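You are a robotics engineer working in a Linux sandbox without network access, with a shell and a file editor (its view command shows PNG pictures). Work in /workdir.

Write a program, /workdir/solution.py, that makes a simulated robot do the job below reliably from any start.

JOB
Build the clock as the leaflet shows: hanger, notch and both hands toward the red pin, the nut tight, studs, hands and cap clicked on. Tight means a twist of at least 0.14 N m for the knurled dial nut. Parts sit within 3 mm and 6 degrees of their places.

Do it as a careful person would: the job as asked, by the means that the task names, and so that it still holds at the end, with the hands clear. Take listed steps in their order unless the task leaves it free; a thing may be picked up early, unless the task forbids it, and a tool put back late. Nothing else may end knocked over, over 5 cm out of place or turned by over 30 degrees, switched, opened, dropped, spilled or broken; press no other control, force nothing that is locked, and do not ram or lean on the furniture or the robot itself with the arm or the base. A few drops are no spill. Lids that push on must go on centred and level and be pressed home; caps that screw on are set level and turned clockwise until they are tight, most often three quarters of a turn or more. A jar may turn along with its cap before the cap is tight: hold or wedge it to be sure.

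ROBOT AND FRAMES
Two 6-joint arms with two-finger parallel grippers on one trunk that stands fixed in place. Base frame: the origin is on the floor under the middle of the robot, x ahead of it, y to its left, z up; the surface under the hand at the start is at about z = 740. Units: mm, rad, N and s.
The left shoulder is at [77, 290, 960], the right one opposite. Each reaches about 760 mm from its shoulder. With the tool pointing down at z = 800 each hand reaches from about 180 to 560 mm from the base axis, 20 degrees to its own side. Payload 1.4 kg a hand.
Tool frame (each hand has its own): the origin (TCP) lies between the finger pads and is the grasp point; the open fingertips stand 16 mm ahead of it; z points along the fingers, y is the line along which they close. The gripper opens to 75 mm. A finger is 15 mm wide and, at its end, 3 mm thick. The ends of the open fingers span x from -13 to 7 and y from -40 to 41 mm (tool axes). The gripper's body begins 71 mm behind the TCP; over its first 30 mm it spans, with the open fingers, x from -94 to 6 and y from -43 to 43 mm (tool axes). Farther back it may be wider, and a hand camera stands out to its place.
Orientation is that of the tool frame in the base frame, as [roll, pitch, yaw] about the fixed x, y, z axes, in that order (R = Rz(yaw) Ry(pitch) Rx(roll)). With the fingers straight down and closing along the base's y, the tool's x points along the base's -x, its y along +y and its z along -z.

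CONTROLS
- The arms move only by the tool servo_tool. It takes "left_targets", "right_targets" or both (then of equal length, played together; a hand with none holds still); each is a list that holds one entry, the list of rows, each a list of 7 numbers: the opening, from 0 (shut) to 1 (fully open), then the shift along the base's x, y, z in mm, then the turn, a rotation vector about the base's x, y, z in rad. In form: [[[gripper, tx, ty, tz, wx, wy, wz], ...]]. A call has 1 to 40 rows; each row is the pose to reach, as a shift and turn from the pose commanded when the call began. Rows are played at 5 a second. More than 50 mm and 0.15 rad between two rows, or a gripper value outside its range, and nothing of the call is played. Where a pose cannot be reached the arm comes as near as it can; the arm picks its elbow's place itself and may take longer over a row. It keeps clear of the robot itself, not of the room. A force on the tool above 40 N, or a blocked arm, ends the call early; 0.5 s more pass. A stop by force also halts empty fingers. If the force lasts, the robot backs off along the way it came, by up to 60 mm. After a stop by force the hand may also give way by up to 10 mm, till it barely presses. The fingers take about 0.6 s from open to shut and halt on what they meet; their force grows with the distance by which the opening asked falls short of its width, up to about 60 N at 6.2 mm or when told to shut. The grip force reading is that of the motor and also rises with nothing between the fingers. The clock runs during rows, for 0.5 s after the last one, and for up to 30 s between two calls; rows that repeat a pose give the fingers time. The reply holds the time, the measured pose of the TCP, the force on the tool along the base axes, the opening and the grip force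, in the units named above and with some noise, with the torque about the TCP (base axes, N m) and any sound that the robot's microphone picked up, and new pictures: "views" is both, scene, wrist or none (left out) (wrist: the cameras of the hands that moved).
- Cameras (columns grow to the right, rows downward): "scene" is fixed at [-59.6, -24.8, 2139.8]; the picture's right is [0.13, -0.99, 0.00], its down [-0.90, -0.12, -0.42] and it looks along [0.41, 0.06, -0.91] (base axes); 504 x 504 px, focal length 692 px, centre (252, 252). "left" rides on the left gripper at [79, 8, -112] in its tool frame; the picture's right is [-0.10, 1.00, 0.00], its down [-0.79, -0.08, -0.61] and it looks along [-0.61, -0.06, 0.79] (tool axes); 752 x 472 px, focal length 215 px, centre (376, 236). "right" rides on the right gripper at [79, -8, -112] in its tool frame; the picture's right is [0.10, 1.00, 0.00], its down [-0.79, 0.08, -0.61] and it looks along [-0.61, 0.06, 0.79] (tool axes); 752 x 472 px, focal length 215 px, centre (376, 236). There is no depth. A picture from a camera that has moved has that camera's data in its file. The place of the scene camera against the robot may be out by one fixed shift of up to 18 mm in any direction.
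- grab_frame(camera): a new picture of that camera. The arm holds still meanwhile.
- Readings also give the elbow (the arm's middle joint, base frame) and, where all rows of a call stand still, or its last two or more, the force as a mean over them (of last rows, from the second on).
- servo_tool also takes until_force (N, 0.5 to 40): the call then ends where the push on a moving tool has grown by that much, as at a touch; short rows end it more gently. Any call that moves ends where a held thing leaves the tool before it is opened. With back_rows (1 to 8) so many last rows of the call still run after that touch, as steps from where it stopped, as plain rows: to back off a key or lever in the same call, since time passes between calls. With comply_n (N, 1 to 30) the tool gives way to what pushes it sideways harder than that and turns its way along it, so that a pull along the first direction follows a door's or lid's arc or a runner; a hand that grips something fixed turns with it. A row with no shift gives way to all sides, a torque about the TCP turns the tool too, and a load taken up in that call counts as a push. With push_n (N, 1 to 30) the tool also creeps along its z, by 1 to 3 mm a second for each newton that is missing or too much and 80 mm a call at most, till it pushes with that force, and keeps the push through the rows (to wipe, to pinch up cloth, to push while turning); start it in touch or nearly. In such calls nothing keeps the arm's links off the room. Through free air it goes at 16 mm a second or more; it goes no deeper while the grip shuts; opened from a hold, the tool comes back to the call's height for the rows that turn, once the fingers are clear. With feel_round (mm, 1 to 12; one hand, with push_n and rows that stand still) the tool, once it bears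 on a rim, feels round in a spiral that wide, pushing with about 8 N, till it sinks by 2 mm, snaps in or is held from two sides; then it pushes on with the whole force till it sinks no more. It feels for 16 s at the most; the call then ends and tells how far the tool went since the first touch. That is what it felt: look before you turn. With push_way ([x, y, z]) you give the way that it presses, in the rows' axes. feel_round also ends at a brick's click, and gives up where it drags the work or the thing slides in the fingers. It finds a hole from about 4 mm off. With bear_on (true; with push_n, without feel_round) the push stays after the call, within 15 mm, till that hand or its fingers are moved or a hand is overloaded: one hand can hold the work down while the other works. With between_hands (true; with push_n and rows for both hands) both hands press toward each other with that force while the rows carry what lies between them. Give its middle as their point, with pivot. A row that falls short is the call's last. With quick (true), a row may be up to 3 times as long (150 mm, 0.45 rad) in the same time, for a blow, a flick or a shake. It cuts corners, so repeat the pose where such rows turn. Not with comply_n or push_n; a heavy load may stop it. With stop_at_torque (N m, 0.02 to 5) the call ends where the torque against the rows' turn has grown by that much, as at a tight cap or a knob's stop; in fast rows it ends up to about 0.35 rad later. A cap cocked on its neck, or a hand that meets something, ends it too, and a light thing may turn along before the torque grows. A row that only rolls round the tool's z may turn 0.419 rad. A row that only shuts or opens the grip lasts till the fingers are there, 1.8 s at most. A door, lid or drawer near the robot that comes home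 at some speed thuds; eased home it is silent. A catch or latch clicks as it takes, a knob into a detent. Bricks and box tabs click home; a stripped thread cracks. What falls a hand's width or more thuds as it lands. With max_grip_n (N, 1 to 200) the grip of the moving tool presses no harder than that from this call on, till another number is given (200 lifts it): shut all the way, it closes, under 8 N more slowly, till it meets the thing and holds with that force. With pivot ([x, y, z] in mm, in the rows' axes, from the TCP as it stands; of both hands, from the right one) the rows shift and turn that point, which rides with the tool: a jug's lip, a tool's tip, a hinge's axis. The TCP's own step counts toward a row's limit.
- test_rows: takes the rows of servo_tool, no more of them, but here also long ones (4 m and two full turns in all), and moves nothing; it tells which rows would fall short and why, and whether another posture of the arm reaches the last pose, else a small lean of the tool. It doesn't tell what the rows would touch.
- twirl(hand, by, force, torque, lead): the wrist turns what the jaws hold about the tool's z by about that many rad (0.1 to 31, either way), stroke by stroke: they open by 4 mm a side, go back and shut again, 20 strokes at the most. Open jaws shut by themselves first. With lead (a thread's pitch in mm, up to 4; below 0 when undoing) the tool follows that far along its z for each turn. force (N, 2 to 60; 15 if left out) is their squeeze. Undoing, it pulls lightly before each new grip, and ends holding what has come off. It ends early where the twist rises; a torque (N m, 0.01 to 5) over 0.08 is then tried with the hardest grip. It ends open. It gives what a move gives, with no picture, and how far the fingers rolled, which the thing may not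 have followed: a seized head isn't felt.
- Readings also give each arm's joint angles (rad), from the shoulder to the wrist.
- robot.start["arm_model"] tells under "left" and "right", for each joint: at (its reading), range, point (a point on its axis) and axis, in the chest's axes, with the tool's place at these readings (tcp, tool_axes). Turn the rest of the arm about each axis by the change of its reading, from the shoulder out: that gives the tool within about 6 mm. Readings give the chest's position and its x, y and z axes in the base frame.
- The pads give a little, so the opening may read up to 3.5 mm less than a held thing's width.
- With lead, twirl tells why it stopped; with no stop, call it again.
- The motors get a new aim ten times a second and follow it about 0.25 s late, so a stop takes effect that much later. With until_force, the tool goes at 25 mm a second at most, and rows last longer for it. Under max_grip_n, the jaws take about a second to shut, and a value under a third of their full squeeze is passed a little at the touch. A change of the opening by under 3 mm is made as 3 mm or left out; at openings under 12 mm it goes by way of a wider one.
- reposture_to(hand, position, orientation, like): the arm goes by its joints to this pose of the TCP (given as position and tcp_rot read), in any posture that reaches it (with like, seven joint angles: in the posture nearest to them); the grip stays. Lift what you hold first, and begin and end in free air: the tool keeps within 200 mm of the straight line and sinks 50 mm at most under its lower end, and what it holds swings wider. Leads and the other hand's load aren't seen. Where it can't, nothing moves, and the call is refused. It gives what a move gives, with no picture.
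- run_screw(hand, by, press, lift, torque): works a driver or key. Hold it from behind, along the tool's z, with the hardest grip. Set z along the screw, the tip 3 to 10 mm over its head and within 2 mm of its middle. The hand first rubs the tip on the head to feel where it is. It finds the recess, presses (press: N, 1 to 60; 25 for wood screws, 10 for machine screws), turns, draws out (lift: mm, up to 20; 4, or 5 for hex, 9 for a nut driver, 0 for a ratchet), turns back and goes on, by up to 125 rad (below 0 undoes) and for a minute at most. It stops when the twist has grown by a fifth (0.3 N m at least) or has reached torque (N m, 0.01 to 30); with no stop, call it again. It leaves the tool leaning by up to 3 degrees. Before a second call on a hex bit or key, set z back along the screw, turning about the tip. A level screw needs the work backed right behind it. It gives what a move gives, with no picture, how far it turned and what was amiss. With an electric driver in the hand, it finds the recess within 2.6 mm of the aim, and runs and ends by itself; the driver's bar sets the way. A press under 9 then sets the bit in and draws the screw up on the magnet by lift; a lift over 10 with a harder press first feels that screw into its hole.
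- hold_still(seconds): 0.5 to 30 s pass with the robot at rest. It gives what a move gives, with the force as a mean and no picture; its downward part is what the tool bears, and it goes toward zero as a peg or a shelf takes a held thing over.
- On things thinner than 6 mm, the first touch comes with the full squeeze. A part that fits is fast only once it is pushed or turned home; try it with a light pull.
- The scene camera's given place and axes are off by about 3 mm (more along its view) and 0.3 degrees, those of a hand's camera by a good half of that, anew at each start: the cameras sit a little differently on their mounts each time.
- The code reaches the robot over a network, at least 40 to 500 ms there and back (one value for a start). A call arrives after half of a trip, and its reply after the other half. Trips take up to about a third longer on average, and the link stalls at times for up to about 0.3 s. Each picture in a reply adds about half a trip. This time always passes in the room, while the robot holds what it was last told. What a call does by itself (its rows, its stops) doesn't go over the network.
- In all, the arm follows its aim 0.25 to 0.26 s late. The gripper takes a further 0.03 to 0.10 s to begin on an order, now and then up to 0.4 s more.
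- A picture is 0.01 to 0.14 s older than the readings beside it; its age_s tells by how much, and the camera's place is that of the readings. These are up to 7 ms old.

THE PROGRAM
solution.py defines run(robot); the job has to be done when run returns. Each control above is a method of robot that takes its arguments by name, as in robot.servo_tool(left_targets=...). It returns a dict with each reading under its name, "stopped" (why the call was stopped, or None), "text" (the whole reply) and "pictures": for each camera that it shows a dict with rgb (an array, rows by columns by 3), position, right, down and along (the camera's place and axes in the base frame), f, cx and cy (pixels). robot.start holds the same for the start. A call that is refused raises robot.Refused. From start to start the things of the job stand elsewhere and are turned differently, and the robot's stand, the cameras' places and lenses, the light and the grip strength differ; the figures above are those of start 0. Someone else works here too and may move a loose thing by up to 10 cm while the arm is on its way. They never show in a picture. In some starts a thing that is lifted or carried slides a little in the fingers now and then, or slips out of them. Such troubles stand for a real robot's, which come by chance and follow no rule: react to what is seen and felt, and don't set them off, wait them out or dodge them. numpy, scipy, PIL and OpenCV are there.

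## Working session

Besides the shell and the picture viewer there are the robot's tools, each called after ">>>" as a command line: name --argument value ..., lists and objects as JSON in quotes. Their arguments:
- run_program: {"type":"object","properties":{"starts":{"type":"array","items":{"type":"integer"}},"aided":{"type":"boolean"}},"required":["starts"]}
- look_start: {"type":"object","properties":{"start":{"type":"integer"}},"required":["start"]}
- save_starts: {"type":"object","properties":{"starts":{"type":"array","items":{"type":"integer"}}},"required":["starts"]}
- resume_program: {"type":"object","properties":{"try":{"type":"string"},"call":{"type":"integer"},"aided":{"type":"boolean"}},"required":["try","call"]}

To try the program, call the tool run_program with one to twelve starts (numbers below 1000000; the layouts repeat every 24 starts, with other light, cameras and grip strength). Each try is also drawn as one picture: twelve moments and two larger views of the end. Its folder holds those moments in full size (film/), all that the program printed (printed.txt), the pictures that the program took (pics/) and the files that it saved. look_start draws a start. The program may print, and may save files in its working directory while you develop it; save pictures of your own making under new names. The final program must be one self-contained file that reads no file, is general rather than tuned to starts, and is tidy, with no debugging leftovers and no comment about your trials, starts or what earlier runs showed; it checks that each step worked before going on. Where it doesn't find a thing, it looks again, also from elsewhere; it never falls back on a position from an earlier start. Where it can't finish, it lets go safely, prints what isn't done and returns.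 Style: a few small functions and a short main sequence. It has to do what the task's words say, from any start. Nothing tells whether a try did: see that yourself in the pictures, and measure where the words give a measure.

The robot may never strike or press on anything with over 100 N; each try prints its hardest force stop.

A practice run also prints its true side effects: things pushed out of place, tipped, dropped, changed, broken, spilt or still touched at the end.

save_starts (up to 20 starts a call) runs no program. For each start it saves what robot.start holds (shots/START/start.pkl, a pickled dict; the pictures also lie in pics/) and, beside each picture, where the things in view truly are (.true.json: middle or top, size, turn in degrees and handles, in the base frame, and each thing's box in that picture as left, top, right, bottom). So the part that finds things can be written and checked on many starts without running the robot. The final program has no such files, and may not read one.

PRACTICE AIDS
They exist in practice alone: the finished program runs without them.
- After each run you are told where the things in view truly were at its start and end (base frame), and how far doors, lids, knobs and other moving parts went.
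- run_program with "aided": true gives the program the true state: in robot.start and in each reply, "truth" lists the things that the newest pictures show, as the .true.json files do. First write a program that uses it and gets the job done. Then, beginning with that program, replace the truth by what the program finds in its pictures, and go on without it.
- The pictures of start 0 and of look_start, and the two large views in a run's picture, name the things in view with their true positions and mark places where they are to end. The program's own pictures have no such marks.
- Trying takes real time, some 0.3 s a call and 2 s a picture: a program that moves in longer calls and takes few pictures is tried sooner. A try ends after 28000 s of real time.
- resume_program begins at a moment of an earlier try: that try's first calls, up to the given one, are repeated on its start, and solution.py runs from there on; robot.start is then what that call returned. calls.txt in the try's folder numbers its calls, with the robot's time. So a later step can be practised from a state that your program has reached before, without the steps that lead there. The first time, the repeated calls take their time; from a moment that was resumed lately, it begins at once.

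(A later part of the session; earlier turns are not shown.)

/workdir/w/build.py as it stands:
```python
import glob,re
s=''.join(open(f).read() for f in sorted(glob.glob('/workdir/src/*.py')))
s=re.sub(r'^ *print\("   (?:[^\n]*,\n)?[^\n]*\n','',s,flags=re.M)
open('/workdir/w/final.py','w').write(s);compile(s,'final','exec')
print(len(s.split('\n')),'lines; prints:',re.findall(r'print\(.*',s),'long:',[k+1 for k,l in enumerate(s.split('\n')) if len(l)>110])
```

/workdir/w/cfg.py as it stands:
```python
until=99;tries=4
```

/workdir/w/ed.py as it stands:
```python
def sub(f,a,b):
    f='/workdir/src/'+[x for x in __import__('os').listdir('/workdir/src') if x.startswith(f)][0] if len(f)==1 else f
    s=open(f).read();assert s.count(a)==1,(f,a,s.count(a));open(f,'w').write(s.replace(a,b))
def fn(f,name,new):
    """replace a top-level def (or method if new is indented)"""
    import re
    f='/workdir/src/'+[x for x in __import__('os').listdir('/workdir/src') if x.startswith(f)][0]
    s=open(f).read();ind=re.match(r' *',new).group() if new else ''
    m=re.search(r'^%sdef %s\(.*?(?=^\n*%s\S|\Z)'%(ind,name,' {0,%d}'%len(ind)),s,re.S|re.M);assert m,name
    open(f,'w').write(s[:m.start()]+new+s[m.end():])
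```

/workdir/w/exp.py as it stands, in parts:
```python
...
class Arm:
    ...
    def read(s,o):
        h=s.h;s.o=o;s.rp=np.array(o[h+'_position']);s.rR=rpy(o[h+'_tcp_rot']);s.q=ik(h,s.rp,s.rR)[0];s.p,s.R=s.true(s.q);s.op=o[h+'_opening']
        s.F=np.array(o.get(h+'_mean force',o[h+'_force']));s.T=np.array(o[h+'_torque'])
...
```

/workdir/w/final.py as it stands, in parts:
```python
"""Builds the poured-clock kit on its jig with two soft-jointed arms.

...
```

```bash
cd /workdir; cat src/d_vision.py src/e_survey.py; cat w/solution_dev.py
```

```text
# ---------------------------------------------------------------------- seeing

# Ranges of log(red / green), log(blue / green) and log brightness, each against the table's.
COLOURS = {
    "table": ((-.08, -.08, -2), (.08, .08, 1)),
    "teal": ((-3, .03, -3), (-.12, 2, 1)),
    "wood": ((.22, -.33, -2), (.55, -.08, 1)),
    "white": ((.09, .02, -.4), (.3, .3, 2)),
    "grey": ((.08, .01, -1.1), (.3, .3, 2)),
    "black": ((.06, .02, -4), (.35, .35, -.3)),
    "brass": ((.08, -3, -3), (.57, -.33, 2)),
    "orange": ((.57, -3, -3), (2, -.25, 2)),
    "shiny orange": ((.48, -.25, -.35), (.85, .02, 2)),
    "red": ((.55, -.25, -3), (3, .2, 2)),
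}
LABEL = {name: 2 << k for k, name in enumerate(COLOURS)}
LABEL["orange"] |= LABEL["shiny orange"]
UNSEEN = 1
CELL = 2.0
MAP_LOW, MAP_SIZE = np.array([100.0, -700.0]), (400, 700)
CELLS = np.moveaxis(np.indices(MAP_SIZE), 0, -1) * CELL + MAP_LOW


def cell_at(points):
    cells = ((points[..., :2] - MAP_LOW) / CELL).round().astype(int).clip(0, np.subtract(MAP_SIZE, 1))
    return cells[..., 0], cells[..., 1]


def sample(image, pixels, outside=0, smooth=False):
    flat = pixels.reshape(-1, pixels.shape[-2], 2).astype(np.float32)
    values = cv2.remap(image, flat, None, cv2.INTER_LINEAR if smooth else cv2.INTER_NEAREST,
                       borderValue=outside)
    return values.reshape(pixels.shape[:-1] + image.shape[2:])


def hull_of(pixels):
    return cv2.convexHull(pixels.astype(np.float32), returnPoints=False)[:, 0]


class View:
    """A hand camera's picture, sorted into colours."""

    def __init__(self, arm, picture):
        self.arm, self.q, self.gap = arm, arm.q - arm.slack, arm.opening
        self.rgb, self.focus = picture["rgb"], picture["f"]
        self.middle = np.array([picture["cx"], picture["cy"]]) - .5
        self.aim_camera()
        light = np.log(cv2.GaussianBlur(self.rgb.astype(np.float32), (0, 0), .7) + 4)
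        red, green, blue = np.moveaxis(light, 2, 0)
        tone = np.dstack([red - green, blue - green, light.mean(2)])
        if arm.table_tone is None:
            pixels = np.argwhere(green[:200] > 0)[::20]
            arm.table_tone = np.median(tone[tuple(pixels[on_bench(
                self.cast(pixels[:, ::-1], TABLE))].T)], 0)
        self.labels = np.zeros(green.shape, np.uint16)
        for name, limits in COLOURS.items():
            self.labels[cv2.inRange(tone - arm.table_tone, *limits) > 0] |= LABEL[name]
        washed_out = (self.rgb.max(2) > 248) & (self.rgb.min(2) > 190)
        self.labels[washed_out & (self.labels == 0)] = LABEL["white"] | LABEL["grey"]
        around = cv2.morphologyEx(tone[..., 2], cv2.MORPH_CLOSE, np.ones((31, 31)))
        dark = tone[..., 2] < np.maximum(around - .5, arm.table_tone[2] - 1.15)
        self.labels[dark & (self.labels <= LABEL["table"])] |= LABEL["black"]

    def blank_gripper(self):
        self.aim_camera()
        self.labels[self.cover(gripper(self.gap), self.tool, 5)] = UNSEEN
        return self

    def allow_for_glare(self, thing, others):
        """Takes whatever isn't table or some other thing, where a thing should be, to be either
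        that or the table."""
        odd = self.labels & (UNSEEN | LABEL["table"]) == 0
        for other in others:
            odd &= ~self.cover(other.pieces, other.pose, 3)
        for piece in thing.pieces:
            own = LABEL.get(piece[0], 0) | LABEL["table"]
            self.labels[odd & self.cover([piece], thing.pose, 11)] |= own

    def aim_camera(self):
        self.tool = self.arm.true_pose(self.q)
        self.camera = self.tool @ self.arm.eye()

    def project(self, points, camera=None):
        seen = carry(inv(self.camera if camera is None else camera), points)
        return seen[..., :2] / np.maximum(seen[..., 2:], 1) * self.focus + self.middle

    def rays(self, pixels):
        return np.c_[(pixels - self.middle) / self.focus, np.ones(len(pixels))] @ self.camera[:3, :3].T

    def cast(self, pixels, height):
        rays = self.rays(pixels)
        return place(self.camera) + rays * (
            (height - self.camera[2, 3]) / np.minimum(rays[:, 2], -1e-3))[:, None]

    def least_change(self, expected, seen, firmness):
        """One view tells little of the depth, so a pose as seen is slid along its ray toward the
        expected one, whose height is surer than its place by that firmness."""
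        ray, change = place(seen) - place(self.camera), place(seen) - place(expected)
        doubt = ray * (1, 1, firmness)
        return frame(-.85 * ray * (doubt @ change) / (doubt @ ray)) @ seen

    def cover(self, pieces, pose, margin):
        mask = np.zeros(self.rgb.shape[:2], np.uint8)
        for _, corners in pieces:
            pixels = np.clip(self.project(carry(pose, corners)), -5000, 5000)
            cv2.fillConvexPoly(mask, pixels[hull_of(pixels)].round().astype(np.int32), 1)
        return cv2.dilate(mask, np.ones((margin, margin))) > 0

    def worth(self, points):
        """How well it shows places: about 1 from close by, 0 from far off or at a grazing angle."""
        way = place(self.camera) - points
        distance = norm(way, axis=-1)
        return (distance < 520) * (way[..., 2] > .25 * distance) / (1 + (distance / 250) ** 3)

    def shows(self, spot):
        """The same for one spot, which may be out of sight."""
        return self.worth(spot) * (sample(self.labels, self.project(spot[None]), UNSEEN)[0] != UNSEEN)


def on_bench(points):
    return (abs(points[..., 0] - 500) < 300) & (abs(points[..., 1]) < 620)


def outline(view, pieces, pose):
    """Points along the outline of a thing's pieces, with their colours and normals in a view."""
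    found, shapes = [], []
    for colour, corners in pieces:
        pixels = view.project(carry(pose, corners))
        start = hull_of(pixels)
        end = np.roll(start, -1)
        lengths = np.maximum(norm(pixels[end] - pixels[start], axis=1), 1e-6)
        normals = (pixels[end] - pixels[start])[:, ::-1] * (1, -1) / lengths[:, None]
        shapes.append((colour, normals, (pixels[start] * normals).sum(1)))
        if colour and 8 < lengths.sum() < 2500:
            count = int(np.clip(lengths.sum() / 2.5, 8, 24 + lengths.sum() / 20))
            along = np.interp((np.arange(count) + .5) / count * lengths.sum(),
                              np.r_[0, lengths.cumsum()], np.arange(len(start) + 1))
            k = along.astype(int)
            points = corners[start[k]] + (along - k)[:, None] * (corners[end[k]] - corners[start[k]])
            found.append(np.c_[points, normals[k], np.full(count, LABEL[colour])])
    found = np.concatenate(found + [np.zeros((0, 6))])
    beside = view.project(carry(pose, found[:, :3])) + found[:, 3:5]
    for colour, normals, limits in shapes:
        keep = (found[:, 5] != LABEL.get(colour)) | ((beside @ normals.T - limits).max(1) > 0)
        found, beside = found[keep], beside[keep]
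    return found[:, :3], found[:, 3:5], found[:, 5].astype(int)


def edges(view, thing, reach):
    """Looks across a thing's outline for its colour's edge. Gives the outline's points and
    normals, the pixels where the edge is (nan if nowhere), and which of them are in sight."""
    points, normals, colours = outline(view, thing.pieces, thing.pose)
    pixels = view.project(carry(thing.pose, points))
    if not len(points):
        return points, normals, pixels, np.zeros(0, bool)
    steps = np.arange(-reach - 2, reach + 2.1, .5)
    across = pixels[:, None] + steps[:, None] * normals[:, None]
    labels = sample(view.labels, across, UNSEEN)
    shade = sample(view.rgb, across, smooth=True).astype(float)
    slope = norm(shade[:, 3:] - shade[:, :-3], axis=2)
    slope = slope[:, 1:] + slope[:, :-1]
    inside, free = labels & colours[:, None] > 0, labels != UNSEEN
    outside = free & (~inside | (labels & LABEL["table"] > 0))
    is_edge = ((inside[:, :-8] | inside[:, 2:-6]) & outside[:, 8:] & free[:, 4:-4]
               & (slope[:, 2:-2] >= np.maximum(slope[:, 1:-3], slope[:, 3:-1]).clip(16)))
    best = (is_edge * slope[:, 2:-2] / (1 + (steps[4:-4] / reach) ** 2)).argmax(1)
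    rows = np.arange(len(points))
    before, top, after = (slope[rows, best + k] for k in (1, 2, 3))
    offset = steps[best + 4] + .25 * (after - before) / np.maximum(2 * top - before - after, 1e-6)
    offset[~is_edge.any(1)] = np.nan
    return points, normals, pixels + offset[:, None] * normals, free[:, 2 * reach:-2 * reach].all(1)


def adjust(sightings, freedom, noise, arms=()):
    """Moves things (by their freedom: mm and rad along six ways), and calibrates arms, so that
    each sighting (view, thing, points, normals, pixels) comes true."""
    things, count = list(freedom), len(USUAL) * len(arms)
    spreads = np.array([freedom[thing] for thing in things], float)
    spreads[[thing.is_round for thing in things], 5] = 0
    free, poses = spreads > 0, np.array([thing.pose for thing in things])
    views = list(dict.fromkeys(sighting[0] for sighting in sightings))
    of_view, of_thing = (np.concatenate([np.full(len(s[2]), group.index(s[k])) for s in sightings])
                         for k, group in enumerate((views, things)))
    points, normals, pixels = (np.concatenate([s[k] for s in sightings]) for k in (2, 3, 4))
    own = [[k for k, view in enumerate(views) if view.arm is arm] for arm in arms]

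    def state(x):
        moves, cameras = np.zeros(free.shape), np.array([view.camera for view in views])
        moves[free] = x[count:] * spreads[free]
        errors = USUAL + SPREAD * x[:count].reshape(-1, len(USUAL))
        for arm, e, ks in zip(arms, errors, own):
            cameras[ks] = arm.true_pose(np.array([views[k].q for k in ks]), e) @ arm.eye(e)
        moved = frame(turn=moves[:, 3:]) @ poses
        moved[:, :3, 3] = place(poses) + moves[:, :3]
        return errors, cameras, moved

    def misfit(x):
        _, cameras, moved = state(x)
        between = (inv(cameras)[:, None] @ moved)[of_view, of_thing]
        seen = np.einsum("nij,nj->ni", between[:, :3, :3], points) + place(between)
        return ((views[0].project(seen, np.eye(4)) - pixels) * normals).sum(1) / noise

    x = np.concatenate([(arm.errors - USUAL) / SPREAD for arm in arms] + [np.zeros(free.sum())])
    for step in range(8):
        off = misfit(x)
        if step % 4 == 0:
            slopes = np.array([misfit(x + nudge) - off for nudge in np.eye(len(x)) / 1000]) * 1000
        weighted = slopes / (1 + (off / 1.5) ** 2)
        x -= np.linalg.solve(weighted @ slopes.T + np.eye(len(x)), weighted @ off + x)
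    errors, _, moved = state(x)
    for arm, e in zip(arms, errors):
        arm.errors = e
    for thing, pose in zip(things, moved):
        thing.pose = pose


def edge_sightings(views, things, reach):
    found = []
    for thing in things:
        for view in views:
            points, normals, pixels, _ = edges(view, thing, reach)
            good = ~np.isnan(pixels[:, 0])
            if good.sum() > 5 and (len(views) == 1 or view.worth(place(thing.pose))):
                found.append((view, thing, points[good], normals[good], pixels[good]))
    return found


def fit(thing, views, freedom, reaches=(5, 3, 2)):
    """Lays a thing's outline on the views; gives the share of it that then lies on an edge."""
    for reach in reaches:
        sightings = edge_sightings(views, [thing], reach)
        if not sightings:
            return 0
        adjust(sightings, {thing: freedom}, reach / 4)
    shares = []
    for view in views:
        points, _, pixels, in_sight = edges(view, thing, 2)
        off = norm(view.project(carry(thing.pose, points)) - pixels, axis=1)
        shares.append(np.nansum(np.exp(-off[in_sight] ** 2)) / max(in_sight.sum(), 10))
    return np.mean(sorted(shares)[len(shares) // 3:])


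# ------------------------------------------------------- finding and calibrating

FLAT = (6, 6, 0, 0, 0, .15)             # freedom of a thing that stands on something known
ANY_WAY = (6, 6, 3, .15, .15, .15)
SURE = .85                              # a match that leaves no doubt
MARK_HEIGHTS = {"grey": (749.5, .5), "brass": (744, 2), "red": (741.5, .3)}


def calibrate_mount(arm, views):
    """Finds the camera's true place on the hand from the fingertips in its pictures."""
    shifts = []
    for view in views:
        tips = Thing("fingertips", view.tool, fingers(view.gap, FINGER[:3]))
        if fit(tips, [view], (3, 3, 3, 0, 0, 0), (8, 5, 3, 2)) > .45:
            shifts.append(place(inv(view.tool) @ tips.pose))
    if shifts:
        arm.mount = frame(-np.median(shifts, 0)) @ arm.mount


def marks(view):
    """The small coloured patches that stand alone on the table: (colour, pixel)."""
    for colour in MARK_HEIGHTS:
        _, owner, boxes, _ = cv2.connectedComponentsWithStats(np.uint8(view.labels & LABEL[colour] > 0))
        for k, (x, y, width, height, area) in enumerate(boxes):
            if 20 < area < 1500 and min(x, y) > 5 and x + width < owner.shape[1] - 5:
                window = np.s_[y - 5:y + height + 5, x - 5:x + width + 5]
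                rim = (cv2.dilate(np.uint8(owner[window] == k), np.ones((11, 11)))
                       > cv2.dilate(np.uint8(owner[window] == k), np.ones((7, 7))))
                if np.mean(view.labels[window][rim] & LABEL["table"] > 0) > .8:
                    yield colour, np.array([x + (width - 1) / 2, y + (height - 1) / 2])


def calibrate_roughly(arms, views):
    """Matches the marks among the views, ever more closely, and calibrates the arms on them."""
    seen = [(view, *mark) for view in views for mark in marks(view)]
    for radius in (70, 35, 18, 10, 10):
        spots = [view.cast(pixel[None], MARK_HEIGHTS[colour][0])[0] for view, colour, pixel in seen]
        near = [k for k, spot in enumerate(spots) if on_bench(spot) and seen[k][0].worth(spot)]
        apart = (pdist([spots[k] + 1e3 * LABEL[seen[k][1]] * Z for k in near])
                 + 1e3 * (pdist([[views.index(seen[k][0])] for k in near]) == 0))
        groups = fcluster(linkage(apart, "average"), radius, "distance")
        sightings, freedom = [], {}
        for group in np.flatnonzero(np.bincount(groups) > 2):
            members = np.array(near)[groups == group]
            mark = Thing("mark", frame(np.median([spots[k] for k in members], 0)))
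            freedom[mark] = (50, 50, MARK_HEIGHTS[seen[members[0]][1]][1], 0, 0, 0)
            sightings += [(seen[k][0], mark, np.zeros((2, 3)), np.eye(2), [seen[k][2]] * 2)
                          for k in members]
        adjust(sightings, freedom, radius / 12, arms)
        for view in views:
            view.aim_camera()


def calibrate_finely(arms, views, things):
    for reach in (4, 3, 2):
        adjust(edge_sightings(views, things, reach), dict.fromkeys(things, FLAT), reach / 2, arms)
        for view in views:
            view.aim_camera()


def top_view(views, height, *colours):
    """How well the views show each cell of the map at a height, and how much in each colour."""
    points = np.dstack([CELLS, np.full(MAP_SIZE, height)])
    votes = np.zeros((1 + len(colours),) + MAP_SIZE, np.float32)
    for view in views:
        labels = sample(view.labels, view.project(points), UNSEEN)
        votes += view.worth(points) * [labels != UNSEEN, *(labels & LABEL[c] > 0 for c in colours)]
    return votes


def relief(things):
    """A map of how high the things stand."""
    tops = np.zeros(MAP_SIZE, np.float32)
    pieces = [carry(thing.pose, corners) for thing in things for _, corners in thing.pieces]
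    for corners in sorted(pieces, key=lambda corners: corners[:, 2].max()):
        cells = (corners[:, 1::-1] - MAP_LOW[::-1]) / CELL
        cv2.fillConvexPoly(tops, np.int32(cells[hull_of(cells)].round()), corners[:, 2].max())
    return tops


def widened(tops, margin):
    size = 2 * round(margin / CELL) + 1
    return cv2.dilate(tops, cv2.getStructuringElement(cv2.MORPH_ELLIPSE, (size, size)))


def footprint(things, margin=0):
    return widened(relief(things), margin) > 0


def table_map(views):
    """The cells that the table's top covers."""
    seen, table = top_view(views, TABLE, "table")
    bare = cv2.morphologyEx(np.uint8(table > .6 * seen), cv2.MORPH_OPEN, np.ones((15, 15)))
    return cv2.fillConvexPoly(bare, cv2.convexHull(cv2.findNonZero(bare)), 1) > 0


def leaflet_map(views, jig):
    """The cells under and behind the leaflet, which stands beyond the jig."""
    seen, table, teal = top_view(views, TABLE + 2, "table", "teal")
    covered = (table <= .25 * seen) & (teal <= .5 * seen) & (CELLS[..., 0] > jig.pose[0, 3] + 150)
    covered = cv2.morphologyEx(np.uint8(covered), cv2.MORPH_OPEN, np.ones((9, 31)))
    return np.maximum.accumulate(widened(covered, 4)) > 0


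def likely_spots(thing, views, taken, rest):
    """Where the colour of a thing's main piece shows most, other than on cells that are taken."""
    colour, corners = thing.pieces[0]
    height = rest + (corners[:, 2].max() if thing.name in ("jig", "dial") else corners[:, 2].mean())
    seen, table, own = top_view(views, height, "table", colour)
    share = own / (own + table + .2 * seen + .1) * on_bench(CELLS) * ~taken
    depth, width, _ = np.ptp(corners, axis=0) / CELL
    share = cv2.GaussianBlur(share.astype(np.float32), (0, 0), sigmaX=width / 4, sigmaY=depth / 4)
    peaks = np.argwhere((share > .15) & (share == cv2.dilate(share, np.ones((7, 7)))))
    peaks = peaks[np.argsort(-share[tuple(peaks.T)])][:8 if width < 20 else 3]
    return [(*(CELLS[tuple(peak)] - corners[:, :2].mean(0)), rest) for peak in peaks]


def resting(thing, lean):
    """A stud's pose when it rests on a level top with that lean, its head over the origin."""
    pose = about(Y, lean) @ frame((0, 0, -9))
    return raised(pose, -thing.corners(pose)[:, 2].min())


def stances(thing):
    """The ways in which a thing may rest, as groups of poses about the origin."""
    turns = about(Z, np.arange(0, 360, 6))
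    if thing.name in ("movement", "dial", "hour hand", "minute hand"):
        return [turns]
    if thing.pieces[0][0] == "wood":
        return [about(Z, np.arange(-30, 31, 3))]
    if thing.name != "stud":
        return [np.eye(4)[None]]
    upright, flipped, lying, leaning = (resting(thing, lean) for lean in (0, 180, 90, 50))
    return [upright[None], raised(upright, 9)[None], flipped[None],
            *np.split(turns[::2] @ lying, 6), *np.split(turns[::2] @ leaning, 6)]


def agreement(thing, views, poses):
    """How much of a thing would show its own colours in each of these poses."""
    score = 0
    for colour, corners in thing.pieces:
        if colour:
            inner = carry(poses, corners.mean(0) + .75 * (corners - corners.mean(0)))
            score = score + sum(
                (sample(view.labels, view.project(inner)) & LABEL[colour] > 0).mean(-1) for view in views)
    return score


def normals_seen(view, thing, pixels):
    """The normal of a thing's surface at each pixel, zero where it isn't seen."""
    rays = view.rays(pixels)
    depth, normals = np.full(len(rays), np.inf), np.zeros(rays.shape)
    for _, corners in thing.pieces:
        planes = ConvexHull(carry(thing.pose, corners) - place(view.camera)).equations
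        facing = rays @ planes[:, :3].T + 1e-9
        entries = np.where(facing < 0, -planes[:, 3] / facing, 0)
        exits = np.where(facing > 0, -planes[:, 3] / facing, np.inf)
        hit = entries.max(1) < np.minimum(exits.min(1), depth)
        depth[hit], normals[hit] = entries.max(1)[hit], planes[entries.argmax(1)[hit], :3]
    return normals


def unexplained(view, stud, spot):
    """The share of the light and shade round a spot that a stud's surfaces don't account for."""
    corners = view.project(box((-10, 10), (-10, 10), (-2, 18)) + spot)
    pixels = np.dstack(np.meshgrid(*np.linspace(corners.min(0), corners.max(0), 40).T))
    normals = normals_seen(view, stud, pixels.reshape(-1, 2)).reshape(40, 40, 3)
    terms = np.dstack([normals, normals[..., 2].clip(0), norm(normals, axis=2)])
    terms = cv2.GaussianBlur(terms, (0, 0), max(32 / np.ptp(corners, axis=0).mean(), .3))
    beside = (1 - terms[..., 4:]) * np.dstack([pixels - corners.mean(0), np.ones((40, 40))])
    seen = sample(view.labels, pixels, UNSEEN) != UNSEEN
    terms = np.dstack([terms, beside])[seen]
    shade = np.sqrt(sample(view.rgb, pixels, smooth=True)[seen].mean(1))
    left = shade - terms @ np.linalg.lstsq(terms, shade, rcond=None)[0]
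    return (left.var() + .01) / (shade.var() + .01)


def best_views(views, spot, count):
    """The views that show a spot best."""
    return [view for view in sorted(views, key=lambda view: view.shows(spot))[-count:] if view.shows(spot)]


def locate(thing, views, spot, groups, spread):
    """Tries a thing near a spot in each group of stances; gives the best match and its pose.
    A stud's outline is much the same in any stance, so its shading counts as well."""
    views = best_views(views, np.add(spot, thing.pieces[0][1].mean(0)), 6)
    shifts, results = frame(spot + box(*[np.linspace(-spread, spread, 5)] * 2, (0,))), []
    for group in groups if views else ():
        poses = (shifts[:, None] @ group).reshape(-1, 4, 4)
        likely = agreement(thing, views, poses) - norm(place(poses) - spot, axis=1) / 500
        trial = Thing(thing.name, poses[likely.argmax()])
        match = fit(trial, views, FLAT, (7, 4, 3, 2) if spread > 4 else (4, 3, 2))
        if not results and (match > SURE or match < .15 and thing.name == "stud"):
            return match, trial.pose
        merit = match - .05 * bool(results)
        if thing.name == "stud":
            merit -= np.mean([np.log(unexplained(view, trial, spot)) for view in views])
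        results.append((merit, match, trial.pose))
    return max(results, key=lambda result: result[0])[1:] if results else (0, None)
exec(open('/workdir/w/dev.py').read())
```

```bash
cd /workdir; python3 - <<'E'
exec(open('w/ed.py').read())
sub('a','Builds the poured-clock kit on its jig','Builds the clock kit on its jig')
E
python3 w/build.py; cp w/final.py solution.py; python3 -m pyflakes solution.py 2>/dev/null; ls runs/094*; head -c 1500 runs/094*/calls.txt; cat w/dev.py | head -120
```

```text
1732 lines; prints: ['print(things, margin=0):', 'print(others)', 'print(trouble)', 'print("Not done: " + ", ".join(name for name, _ in to_do) if to_do else "The clock is built.")'] long: []
calls.txt
ck1.pkl
ck10.pkl
ck11.pkl
ck12.pkl
ck13.pkl
ck14.pkl
ck15.pkl
ck2.pkl
ck3.pkl
ck4.pkl
ck5.pkl
ck6.pkl
ck7.pkl
ck8.pkl
ck9.pkl
film
film.png
log.txt
pics
printed.txt
solution.py
times.txt
v101.pkl
v111.pkl
v124.pkl
v128.pkl
v131.pkl
v138.pkl
v141.pkl
v154.pkl
v158.pkl
v171.pkl
v174.pkl
v182.pkl
v191.pkl
v194.pkl
v202.pkl
v213.pkl
v216.pkl
v290.pkl
v297.pkl
v311.pkl
v320.pkl
v351.pkl
v360.pkl
v369.pkl
v390.pkl
v400.pkl
v415.pkl
v418.pkl
v425.pkl
v433.pkl
v458.pkl
v464.pkl
v466.pkl
v473.pkl
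v489.pkl
v496.pkl
v507.pkl
v521.pkl
v530.pkl
v543.pkl
v553.pkl
v601.pkl
v610.pkl
v75.pkl
v78.pkl
v81.pkl
v89.pkl
v98.pkl
1 1.0 s reposture_to
2 2.2 s reposture_to
3 6.3 s servo_tool
4 10.2 s servo_tool
5 10.6 s grab_frame
6 13.7 s servo_tool
7 14.2 s grab_frame
8 18.4 s servo_tool
9 18.8 s grab_frame
10 23.1 s servo_tool
11 23.6 s grab_frame
12 30.3 s servo_tool
13 30.7 s grab_frame
14 36.2 s servo_tool
15 36.6 s grab_frame
16 42.1 s servo_tool
17 42.5 s grab_frame
18 44.9 s servo_tool
19 47.6 s servo_tool
20 48.2 s grab_frame
21 52.4 s servo_tool
22 52.9 s grab_frame
23 57.1 s servo_tool
24 57.6 s grab_frame
25 64.3 s servo_tool
26 64.8 s grab_frame
27 67.1 s servo_tool
28 72.1 s servo_tool
29 72.5 s grab_frame
30 74.8 s servo_tool
31 82.4 s servo_tool
32 82.8 s grab_frame
33 85.0 s servo_tool
34 90.2 s servo_tool
35 90.6 s grab_frame
36 94.9 s servo_tool
37 95.4 s grab_frame
38 103.1 s servo_tool
39 105.8 s servo_tool
40 106.2 s grab_frame
41 109.3 s servo_tool
42 109.8 s grab_frame
43 114.1 s servo_tool
44 114.5 s grab_frame
45 118.8 s servo_tool
46 119.2 s grab_frame
47 126.0 s servo_tool
48 126.4 s grab_frame
49 131.9 s servo_tool
50 132.4 s grab_frame
51 137.9 s servo_tool
52 138.4 s grab_frame
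53 140.6 s servo_tool
54 143.4 s servo_tool
55 143.8 s grab_frame
56 148.0 s servo_tool
57 148.5 s grab_frame
58 152.8 s servo_tool
59 153.2 s grab_frame
60 159.9 s servo_tool
61 160.3 s grab_frame
62 162.6 s servo_tool
63 167.6 s servo_tool
64 168.1 s grab_frame
65 170.3 s servo_tool
66 177.9 s servo_tool
67 178.3 s grab_frame
68 180.6 s servo_tool
69 185.8 s servo_tool
70 186.2 s grab_frame
71 19# development wrapper: logs, checkpoints, resume
import os;os.environ['OPENBLAS_NUM_THREADS']='1';os.environ['OMP_NUM_THREADS']='1'
import sys,pickle,json,glob,time,types,traceback,builtins
M=types.ModuleType('clk');sys.modules['clk']=M
for f in sorted(glob.glob('/workdir/src/*.py')):exec(compile(open(f).read(),f,'exec'),M.__dict__)
import numpy as np,cv2
from numpy.linalg import inv,norm
np.set_printoptions(precision=1,suppress=True,linewidth=200)
CFG={};exec(open('/workdir/w/cfg.py').read(),CFG)
LOG=[];M.TRIES=CFG.get('tries',M.TRIES);M.LANDINGS=CFG.get('landings',M.LANDINGS)
def log(*a):
    open('log.txt','a').write(' '.join(('%.2f'%x if isinstance(x,float) else str(x)) for x in a)+'\n')
def say(*a):
    log('##',*a)
    if isinstance(a[0],Exception) and not isinstance(a[0],M.Trouble):log(traceback.format_exc()[-1200:])
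    if not str(a[0]).startswith('  '):builtins.print(*a)
M.print=say
class Rob:
    def __init__(s,r):s.r=r;s.start=r.start;s.Refused=r.Refused;s.n=0;s.t=0;s.truth=[];s.pics=0
    def __getattr__(s,k):
        f=getattr(s.r,k)
        def g(**kw):
            t0=time.time();o=f(**kw);s.n+=1;open('times.txt','a').write('%d %s %.1f %.1f\n'%(s.n,k,o.get('time',s.t)-s.t,time.time()-t0));s.t=o.get('time',s.t)
            if o.get('truth'):s.truth=o['truth']
            if k=='grab_frame':s.pics+=1
            if o.get('stopped') or o.get('heard') or 'out of reach' in o['text']:log('   !!',s.n,o.get('stopped'),o.get('heard'),' '.join(l for l in o['text'].split('\n') if 'reach' in l)[:400] if 'out of reach' in o['text'] else '',*([o['left_joint angles'],o['right_joint angles']] if 'out of reach' in o['text'] else []))
            return o
        return g
R=None
def tru(name,near=None):
    c=[t for t in R.truth if (name in t['name'] and not(name=='dial' and ('nut' in t['name'] or 'washer' in t['name'] or 'stud' in t['name'])))]
    if near is not None:c.sort(key=lambda t:norm(np.array(t['centre'][:2])-near[:2]))
    return 'TRUE %s yaw %s tilt %s'%(c[0]['centre'],c[0].get('yaw'),c[0].get('tilt')) if c else ''
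def desc(T):return '%s h%.0f t%.0f r%.0f'%(M.place(T),M.wrapped(M.heading_of(T[:3,1])-90),np.degrees(np.arcsin(-T[2,0])),np.degrees(np.arcsin(T[2,1])))
def wrap(owner,name,pre=None,post=None):
    f=getattr(owner,name)
    def g(*a,**k):
        if pre:pre(*a,**k)
        o=f(*a,**k)
        if post:post(o,*a,**k)
        return o
    setattr(owner,name,g)
wrap(M,'pick',lambda b,a,t,g:log(R.n,'pick',a.name,t.name,M.place(t.pose),'lean %.0f'%M.lean_of(t.pose),desc(t.pose@g)),lambda o,b,a,t,g:log(R.n,'  picked, opening',a.opening,'tool off',M.place(a.tool)-M.place(t.pose@g)))
wrap(M,'put_down',lambda b,a,p:log(R.n,'put_down',a.name,M.place(p),'lean %.0f'%M.lean_of(p),desc(p@inv(a.hold))))
wrap(M.Bench,'search',lambda b,t,s:log(R.n,'search',t.name,np.array(s)),lambda o,b,t,s:log(R.n,'  found',M.place(t.pose),'lean %.0f'%M.lean_of(t.pose),tru(t.name,M.place(t.pose))))
def still(o,b,t,v):log(R.n,'  still',o is not None,None if o is None else M.place(o),'yaw',None if o is None else M.yaw_of(o),tru(t.name,M.place(t.pose)))
wrap(M.Bench,'seen_close',None,still)
H={}
wrap(M,'line_up',lambda b,a,base,s,e:(H.update(h=a.hold),log(R.n,'line_up',a.name,desc(s@inv(a.hold)),'spare %.0f'%a.solve(s@inv(a.hold))[1])),lambda o,b,a,base,s,e:log(R.n,'  hold change',a.held[:3,:3]@M.place(inv(H['h'])@a.hold),'%.1f deg'%M.yaw_of(inv(H['h'])@a.hold),'seat change',M.place(o)-M.place(s),'held',M.place(a.held),tru(a.load.name,M.place(s))))
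wrap(M.Arm,'sink',None,lambda o,a,p,*r,**k:log(R.n,'    sink',a.name[0],M.place(a.held)-M.place(p),'F',a.reply[a.name+'_force']))
wrap(M.Arm,'press',None,lambda o,a,f:log(R.n,'    press',a.name[0],f,M.place(a.held),'F',a.reply[a.name+'_force'],a.heard))
wrap(M.Arm,'push',lambda a,f:H.update(p=M.place(a.held)),lambda o,a,f:log(R.n,'    push',a.name[0],f,'moved',M.place(a.held)-H['p'],a.heard))
wrap(M.Arm,'can_follow',None,lambda o,a,p:log(R.n,'    can_follow',o,desc(a.true_pose(p[-1]))))
wrap(M,'build_in',lambda b,a,base,s:H.update(n=a.load.name),lambda o,b,a,base,s:log(R.n,'  built',M.place(s),tru(H['n'],M.place(s))))
wrap(M,'leave_clicked',lambda b,a,s:H.update(n=a.load.name),lambda o,b,a,s:log(R.n,'  built',M.place(s)))
wrap(M.Arm,'set_gap',None,lambda o,a,g,*r:(CFG.get('gaps') or (g==0 and r and r[0]<20)) and log(R.n,'    gap',g,a.opening,desc(a.tool)))
FITS=[]
def fitlog(o,t,views,*a,**k):
    if len(views)==1 and CFG.get('draw',1) and H.get('on'):
        v=views[0];FITS.append((R.n,t.name,t.pose,t.pieces,o,v))
wrap(M,'fit',None,fitlog)
def flush():
    seen={}
    for n,name,pose,pieces,o,v in FITS:
        seen.setdefault(n,dict(rgb=cv2.imencode('.jpg',v.rgb,[1,97])[1],camera=v.camera,tool=v.tool,q=v.q,gap=v.gap,arm=v.arm.name,f=v.focus,mid=v.middle,fits=[]))['fits'].append((name,pose,o))
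    for n,d in seen.items():pickle.dump(d,open(f'v{n}.pkl','wb'))
    FITS.clear()
def save(b,k):
    b.robot=None
    for a in b.arms:a.robot=None;a.reply={x:y for x,y in a.reply.items() if x!='pictures'}
    pickle.dump((b,k,R.n),open(f'ck{k}.pkl','wb'))
    b.robot=R
    for a in b.arms:a.robot=R
def run(robot):
    global R
    R=Rob(robot);t0=time.time()
    if CFG.get('resume'):
        b,k,R.n=pickle.load(open('/workdir/runs/'+CFG['resume'],'rb'));b.robot=R
        for a in b.arms:a.robot=R
        b.arms[1].other,b.arms[0].other=b.arms
        b.__dict__.setdefault('table',np.ones(M.MAP_SIZE,bool))
        for t in b.things()+b.loose:t.__dict__.setdefault('has_fallen',False);t.__dict__.setdefault('take_higher',0);t.__dict__.setdefault('tried',[])
    else:b,k=M.Bench(R),0
    try:
        while k<min(len(M.STEPS),CFG.get('until',99)):
            H['on']=k>0
            log('=====',k,M.STEPS[k][0],'call',R.n,'time',R.t,'real %.0f'%(time.time()-t0))
            ok=M.attempt(b,M.STEPS[k][1]);flush()
            if not ok:break
            if k==0:
                for t in b.things():log('   ',t.name,M.place(t.pose),'yaw %.1f lean %.0f'%(M.yaw_of(t.pose),M.lean_of(t.pose)))
                log('    missing',[t.name for t in b.loose+[b.rack,b.rail] if t.pose is None])
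            k+=1;save(b,k)
        if CFG.get('extra'):H['on']=1;CFG['H']=dict(flush=flush,save=save);CFG['extra'](M,b,R,log)
        for a in b.arms:M.attempt(b,lambda b:b.park(a))
    except Exception:
        flush();say(traceback.format_exc()[-900:])
    say('END at step',k,'of',len(M.STEPS),'calls',R.n,'time',R.t,'real %.0f'%(time.time()-t0))
```

>>> run_program --starts '[30]'

```text
start 30: the program ran to its end; ended at 1646 s after 515 calls; force stops 0; side effects: none; picture: runs/095_start30/film.png
truly, at the start (base frame, mm): clock movement middle [643.0, -6.0, 769.0], turned -177.0 degrees; poured dial middle [575.0, 335.0, 795.0], turned -125.0 degrees; rubber washer middle [502.0, -119.0, 741.0], turned -165.0 degrees; brass washer middle [418.0, -158.0, 741.0], turned 179.0 degrees; knurled dial nut middle [522.0, -35.0, 744.0], turned -119.0 degrees; hour stud middle [706.0, 150.0, 747.0], turned 137.0 degrees; hour stud middle [412.0, -58.0, 747.0], turned 148.0 degrees; hour stud middle [370.0, -154.0, 747.0], turned -128.0 degrees; hour stud middle [466.0, -173.0, 747.0], turned -9.0 degrees; short hour hand middle [348.0, 133.0, 744.0], turned -134.0 degrees; long minute hand middle [500.0, 428.0, 744.0], turned -103.0 degrees; centre cap middle [578.0, -30.0, 745.0], turned 38.0 degrees
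truly, at the end (base frame, mm): clock movement middle [530.0, 99.0, 799.0], turned -90.0 degrees; poured dial middle [518.0, 100.0, 792.0], turned -91.0 degrees; brass washer middle [519.0, 100.0, 796.0], turned -145.0 degrees; knurled dial nut middle [519.0, 99.0, 801.0], turned 178.0 degrees; hour stud middle [519.0, 166.0, 797.0], turned 115.0 degrees; hour stud middle [585.0, 99.0, 797.0], turned 166.0 degrees; hour stud middle [453.0, 101.0, 797.0], turned -128.0 degrees; hour stud middle [518.0, 34.0, 797.0], turned 1.0 degrees; short hour hand middle [539.0, 100.0, 812.0], turned -89.0 degrees; long minute hand middle [552.0, 100.0, 820.0], turned -90.0 degrees; centre cap middle [519.0, 99.0, 830.0], turned 29.0 degrees
the cap doesn't find its seat
The clock is built.
```

View /workdir/runs/095_start30/film.png

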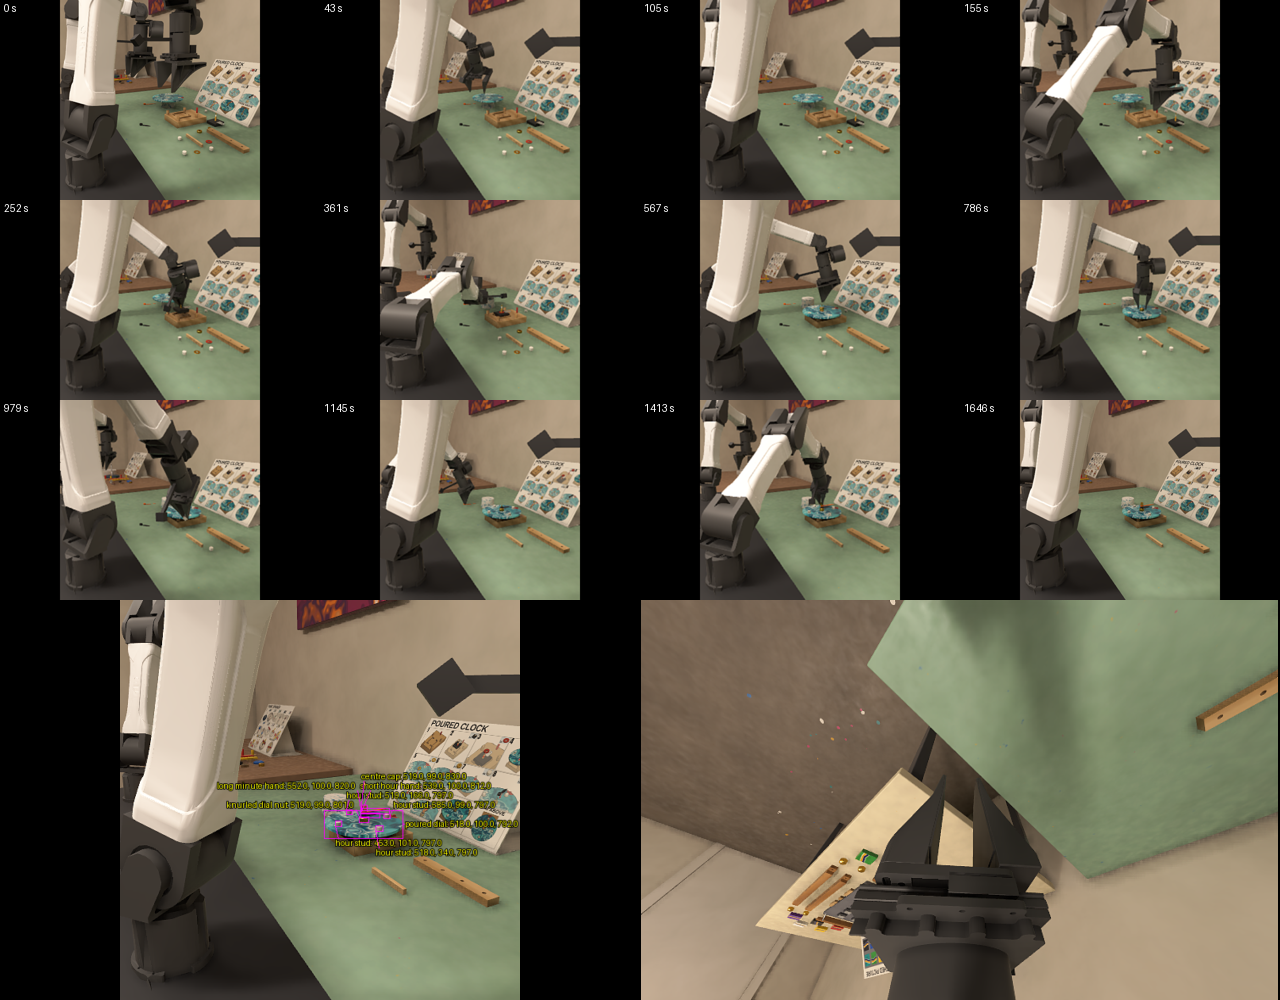

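```bash
cd /workdir; ls runs/095_start30 runs/095_start30/film; ls runs/095_start30/pics | tail -30; cat runs/095_start30/printed.txt | head -20
```

```text
runs/095_start30:
calls.txt
film
film.png
pics
printed.txt
solution.py

runs/095_start30/film:
00_0s.png
01_43s.png
02_105s.png
03_155s.png
04_252s.png
05_361s.png
06_567s.png
07_786s.png
08_979s.png
09_1145s.png
10_1413s.png
11_1646s.png
354_left.json
354_left.png
369_right.json
369_right.png
377_right.json
377_right.png
390_right.json
390_right.png
398_right.json
398_right.png
413_left.json
413_left.png
421_left.json
421_left.png
431_left.json
431_left.png
439_left.json
439_left.png
457_right.json
457_right.png
461_left.json
461_left.png
471_right.json
471_right.png
536_right.json
536_right.png
540_left.json
540_left.png
550_right.json
550_right.png
the cap doesn't find its seat
The clock is built.
```

```bash
cd /workdir/runs/095_start30; ls -l --time-style=full-iso pics/*.png | awk '{print substr($7,1,8), $9}' | awk 'NR%3==1' | tr '\n' ' '; echo; ls -l --time-style=full-iso . film | awk '{print substr($7,1,8), $9}' | tr '\n' ' '; echo; grep grab calls.txt | awk '{printf "%s:%s ", $1,$2}'; echo; grep "=====\|END" ../09[0-4]*/log.txt | awk '{print $1,$2,$NF, $(NF-2)}' | tail -50 | tr '\n' ';'; uptime; ps aux --sort=-%cpu | head -5
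```

```text
00:00:00 pics/000_left.png 00:00:00 pics/007_left.png 00:00:00 pics/014_left.png 00:00:00 pics/023_left.png 00:00:00 pics/033_left.png 00:00:00 pics/044_left.png 00:00:00 pics/055_right.png 00:00:00 pics/063_right.png 00:00:00 pics/071_right.png 00:00:00 pics/081_right.png 00:00:00 pics/090_right.png 00:00:00 pics/099_left.png 00:00:00 pics/124_left.png 00:00:00 pics/149_left.png 00:00:00 pics/166_left.png 00:00:00 pics/188_right.png 00:00:00 pics/213_left.png 00:00:00 pics/237_left.png 00:00:00 pics/332_left.png 00:00:00 pics/369_right.png 00:00:00 pics/398_right.png 00:00:00 pics/431_left.png 00:00:00 pics/461_left.png 00:00:00 pics/540_left.png 
    00:00:00 calls.txt 09:13:26 film 00:00:00 film.png 09:09:26 pics 09:12:39 printed.txt 08:36:05 solution.py       00:00:00 00_0s.png 00:00:00 01_43s.png 00:00:00 02_105s.png 00:00:00 03_155s.png 00:00:00 04_252s.png 00:00:00 05_361s.png 00:00:00 06_567s.png 00:00:00 07_786s.png 00:00:00 08_979s.png 00:00:00 09_1145s.png 00:00:00 10_1413s.png 00:00:00 11_1646s.png 
5:12.7 7:16.1 9:20.7 11:25.2 13:32.2 15:38.0 17:43.8 20:49.0 23:55.5 25:60.0 27:67.0 30:74.5 33:84.6 36:92.2 38:97.0 41:107.6 43:111.0 45:115.6 47:120.3 49:127.2 51:133.0 53:138.8 56:144.1 59:150.5 61:155.1 63:162.1 66:169.4 68:176.3 70:182.3 72:186.8 75:232.6 84:252.8 93:273.8 96:282.4 104:303.3 116:331.1 119:337.7 123:353.9 130:379.3 133:383.6 146:412.8 150:428.5 153:438.4 157:456.1 167:481.6 176:504.4 179:514.0 186:532.0 198:559.3 201:567.0 274:831.7 285:858.5 298:902.1 306:920.4 320:967.5 327:985.5 340:1027.2 347:1045.0 361:1091.1 369:1110.3 379:1136.1 386:1153.5 403:1223.6 407:1240.8 416:1271.7 478:1502.2 482:1519.5 492:1551.8 
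../090_start47/log.txt:## END 15 187.80;../091_start47/log.txt:## END 31 204.00;../092_start47/log.txt:## END 73 253.40;../093_start47/log.txt:===== 1 0 0;../093_start47/log.txt:===== 2 91 266.70;../093_start47/log.txt:===== 3 128 312.30;../093_start47/log.txt:===== 4 160 351.20;../093_start47/log.txt:===== 5 230 420.30;../093_start47/log.txt:===== 6 275 464.10;../093_start47/log.txt:===== 7 317 511.30;../093_start47/log.txt:===== 8 590 755.10;../093_start47/log.txt:===== 9 956 1035.30;../093_start47/log.txt:===== 10 1039 1097.40;../093_start47/log.txt:===== 11 1123 1158.80;../093_start47/log.txt:===== 12 1212 1240.60;../093_start47/log.txt:===== 13 1264 1305.70;../093_start47/log.txt:===== 14 1308 1346.50;../093_start47/log.txt:## END 1349 1392.10;../094_start43/log.txt:===== 0 0 0;../094_start43/log.txt:===== 1 163 190.60;../094_start43/log.txt:===== 2 176 190.60;../094_start43/log.txt:===== 3 222 294.00;../094_start43/log.txt:===== 4 262 365.20;../094_start43/log.txt:===== 5 314 449.90;../094_start43/log.txt:===== 6 388 560.20;../094_start43/log.txt:===== 7 441 615.30;../094_start43/log.txt:===== 8 888 1020.40;../094_start43/log.txt:===== 9 936 1078.80;../094_start43/log.txt:===== 10 1278 1355.90;../094_start43/log.txt:===== 11 1368 1436.60;../094_start43/log.txt:===== 12 1590 1676.00;../094_start43/log.txt:===== 13 1640 1737.80;../094_start43/log.txt:===== 14 1706 1822.90;../094_start43/log.txt:## END 2216 2208.80; 09:13:55 up 17:16,  0 users,  load average: 0.01, 0.01, 0.05
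USER       PID %CPU %MEM    VSZ   RSS TTY      STAT START   TIME COMMAND
root         1  0.3  0.3  68592 15576 ?        S<Ll Dec24   3:14 /process_api --firecracker-init --addr 0.0.0.0:2024 --max-ws-buffer-size 32768 --block-local-connections --log-vsock-port 5002 --control-vsock-port 5001 --listen-vsock-port 2024 --tcp-readiness-only --auth-required
root     13502  0.1  0.0      0     0 ?        I    09:12   0:00 [kdamond.0]
root     12544  0.0  0.0      0     0 ?        I    07:15   0:00 [kworker/1:0-virtio_vsock]
```

```bash
cd /workdir/runs/095_start30; python3 -c "
import cv2,numpy as np
ims=[cv2.imread('pics/%s.png'%n) for n in ['457_right','461_left','471_right','536_right','540_left','550_right']]
ims=[cv2.resize(i[60:300,256:496],(420,420)) for i in ims]
cv2.imwrite('/workdir/w/a.png',np.vstack([np.hstack(ims[:3]),np.hstack(ims[3:])]))"; sed -n '395,515p' calls.txt | awk '{printf "%s:%s:%s ", $1,$2,substr($4,1,2)}'; cat pics/461_left.json | head -c 600
```

```text
395:1197.5:se 396:1199.2:se 397:1200.8:se 398:1205.7:se 399:1207.2:se 400:1209.1:se 401:1215.4:se 402:1223.2:se 403:1223.6:gr 404:1226.9:se 405:1233.6:se 406:1240.5:se 407:1240.8:gr 408:1248.0:se 409:1255.9:se 410:1258.0:se 411:1260.3:se 412:1262.8:se 413:1264.3:se 414:1267.6:se 415:1271.3:se 416:1271.7:gr 417:1274.9:se 418:1276.6:se 419:1283.8:se 420:1285.7:se 421:1287.2:se 422:1292.1:se 423:1297.4:se 424:1300.4:se 425:1306.1:se 426:1313.2:se 427:1315.9:se 428:1321.8:se 429:1323.2:se 430:1325.9:se 431:1331.8:se 432:1338.7:se 433:1340.4:se 434:1347.3:se 435:1349.0:se 436:1355.9:se 437:1357.6:se 438:1364.3:se 439:1365.8:se 440:1372.9:se 441:1374.4:se 442:1381.3:se 443:1382.8:se 444:1389.5:se 445:1391.0:se 446:1397.7:se 447:1399.4:se 448:1406.4:se 449:1413.1:se 450:1414.8:se 451:1421.7:se 452:1428.6:se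 453:1430.0:se 454:1436.7:se 455:1438.2:se 456:1444.9:se 457:1446.4:se 458:1449.0:se 459:1455.1:se 460:1456.8:se 461:1463.6:se 462:1465.3:se 463:1472.2:se 464:1473.9:se 465:1475.0:re 466:1477.5:se 467:1478.6:re 468:1480.5:se 469:1482.0:se 470:1486.0:se 471:1488.5:se 472:1490.0:se 473:1491.5:se 474:1493.0:se 475:1494.7:se 476:1498.2:se 477:1501.8:se 478:1502.2:gr 479:1505.5:se 480:1512.2:se 481:1519.1:se 482:1519.5:gr 483:1521.9:se 484:1528.8:se 485:1536.5:se 486:1538.6:se 487:1540.9:se 488:1543.2:se 489:1544.7:se 490:1547.7:se 491:1551.4:se 492:1551.8:gr 493:1555.0:se 494:1556.7:se 495:1564.1:se 496:1566.0:se 497:1573.5:se 498:1575.4:se 499:1580.2:se 500:1585.5:se 501:1587.4:se 502:1595.1:se 503:1597.0:se 504:1601.9:se 505:1607.6:se 506:1609.5:se 507:1616.8:se 508:1618.7:se 509:1626.2:se 510:1628.1:se 511:1629.8:se 512:1634.6:se 513:1636.3:se 514:1638.2:se 515:1645.5:se {"position": [375.1, 17.9, 956.7], "right": [0.4261, 0.9027, -0.0605], "down": [0.4797, -0.1687, 0.8611], "along": [0.767, -0.3959, -0.5049], "f": 215.2, "cx": 376.0, "cy": 236.0, "age_s": 0.126}
```

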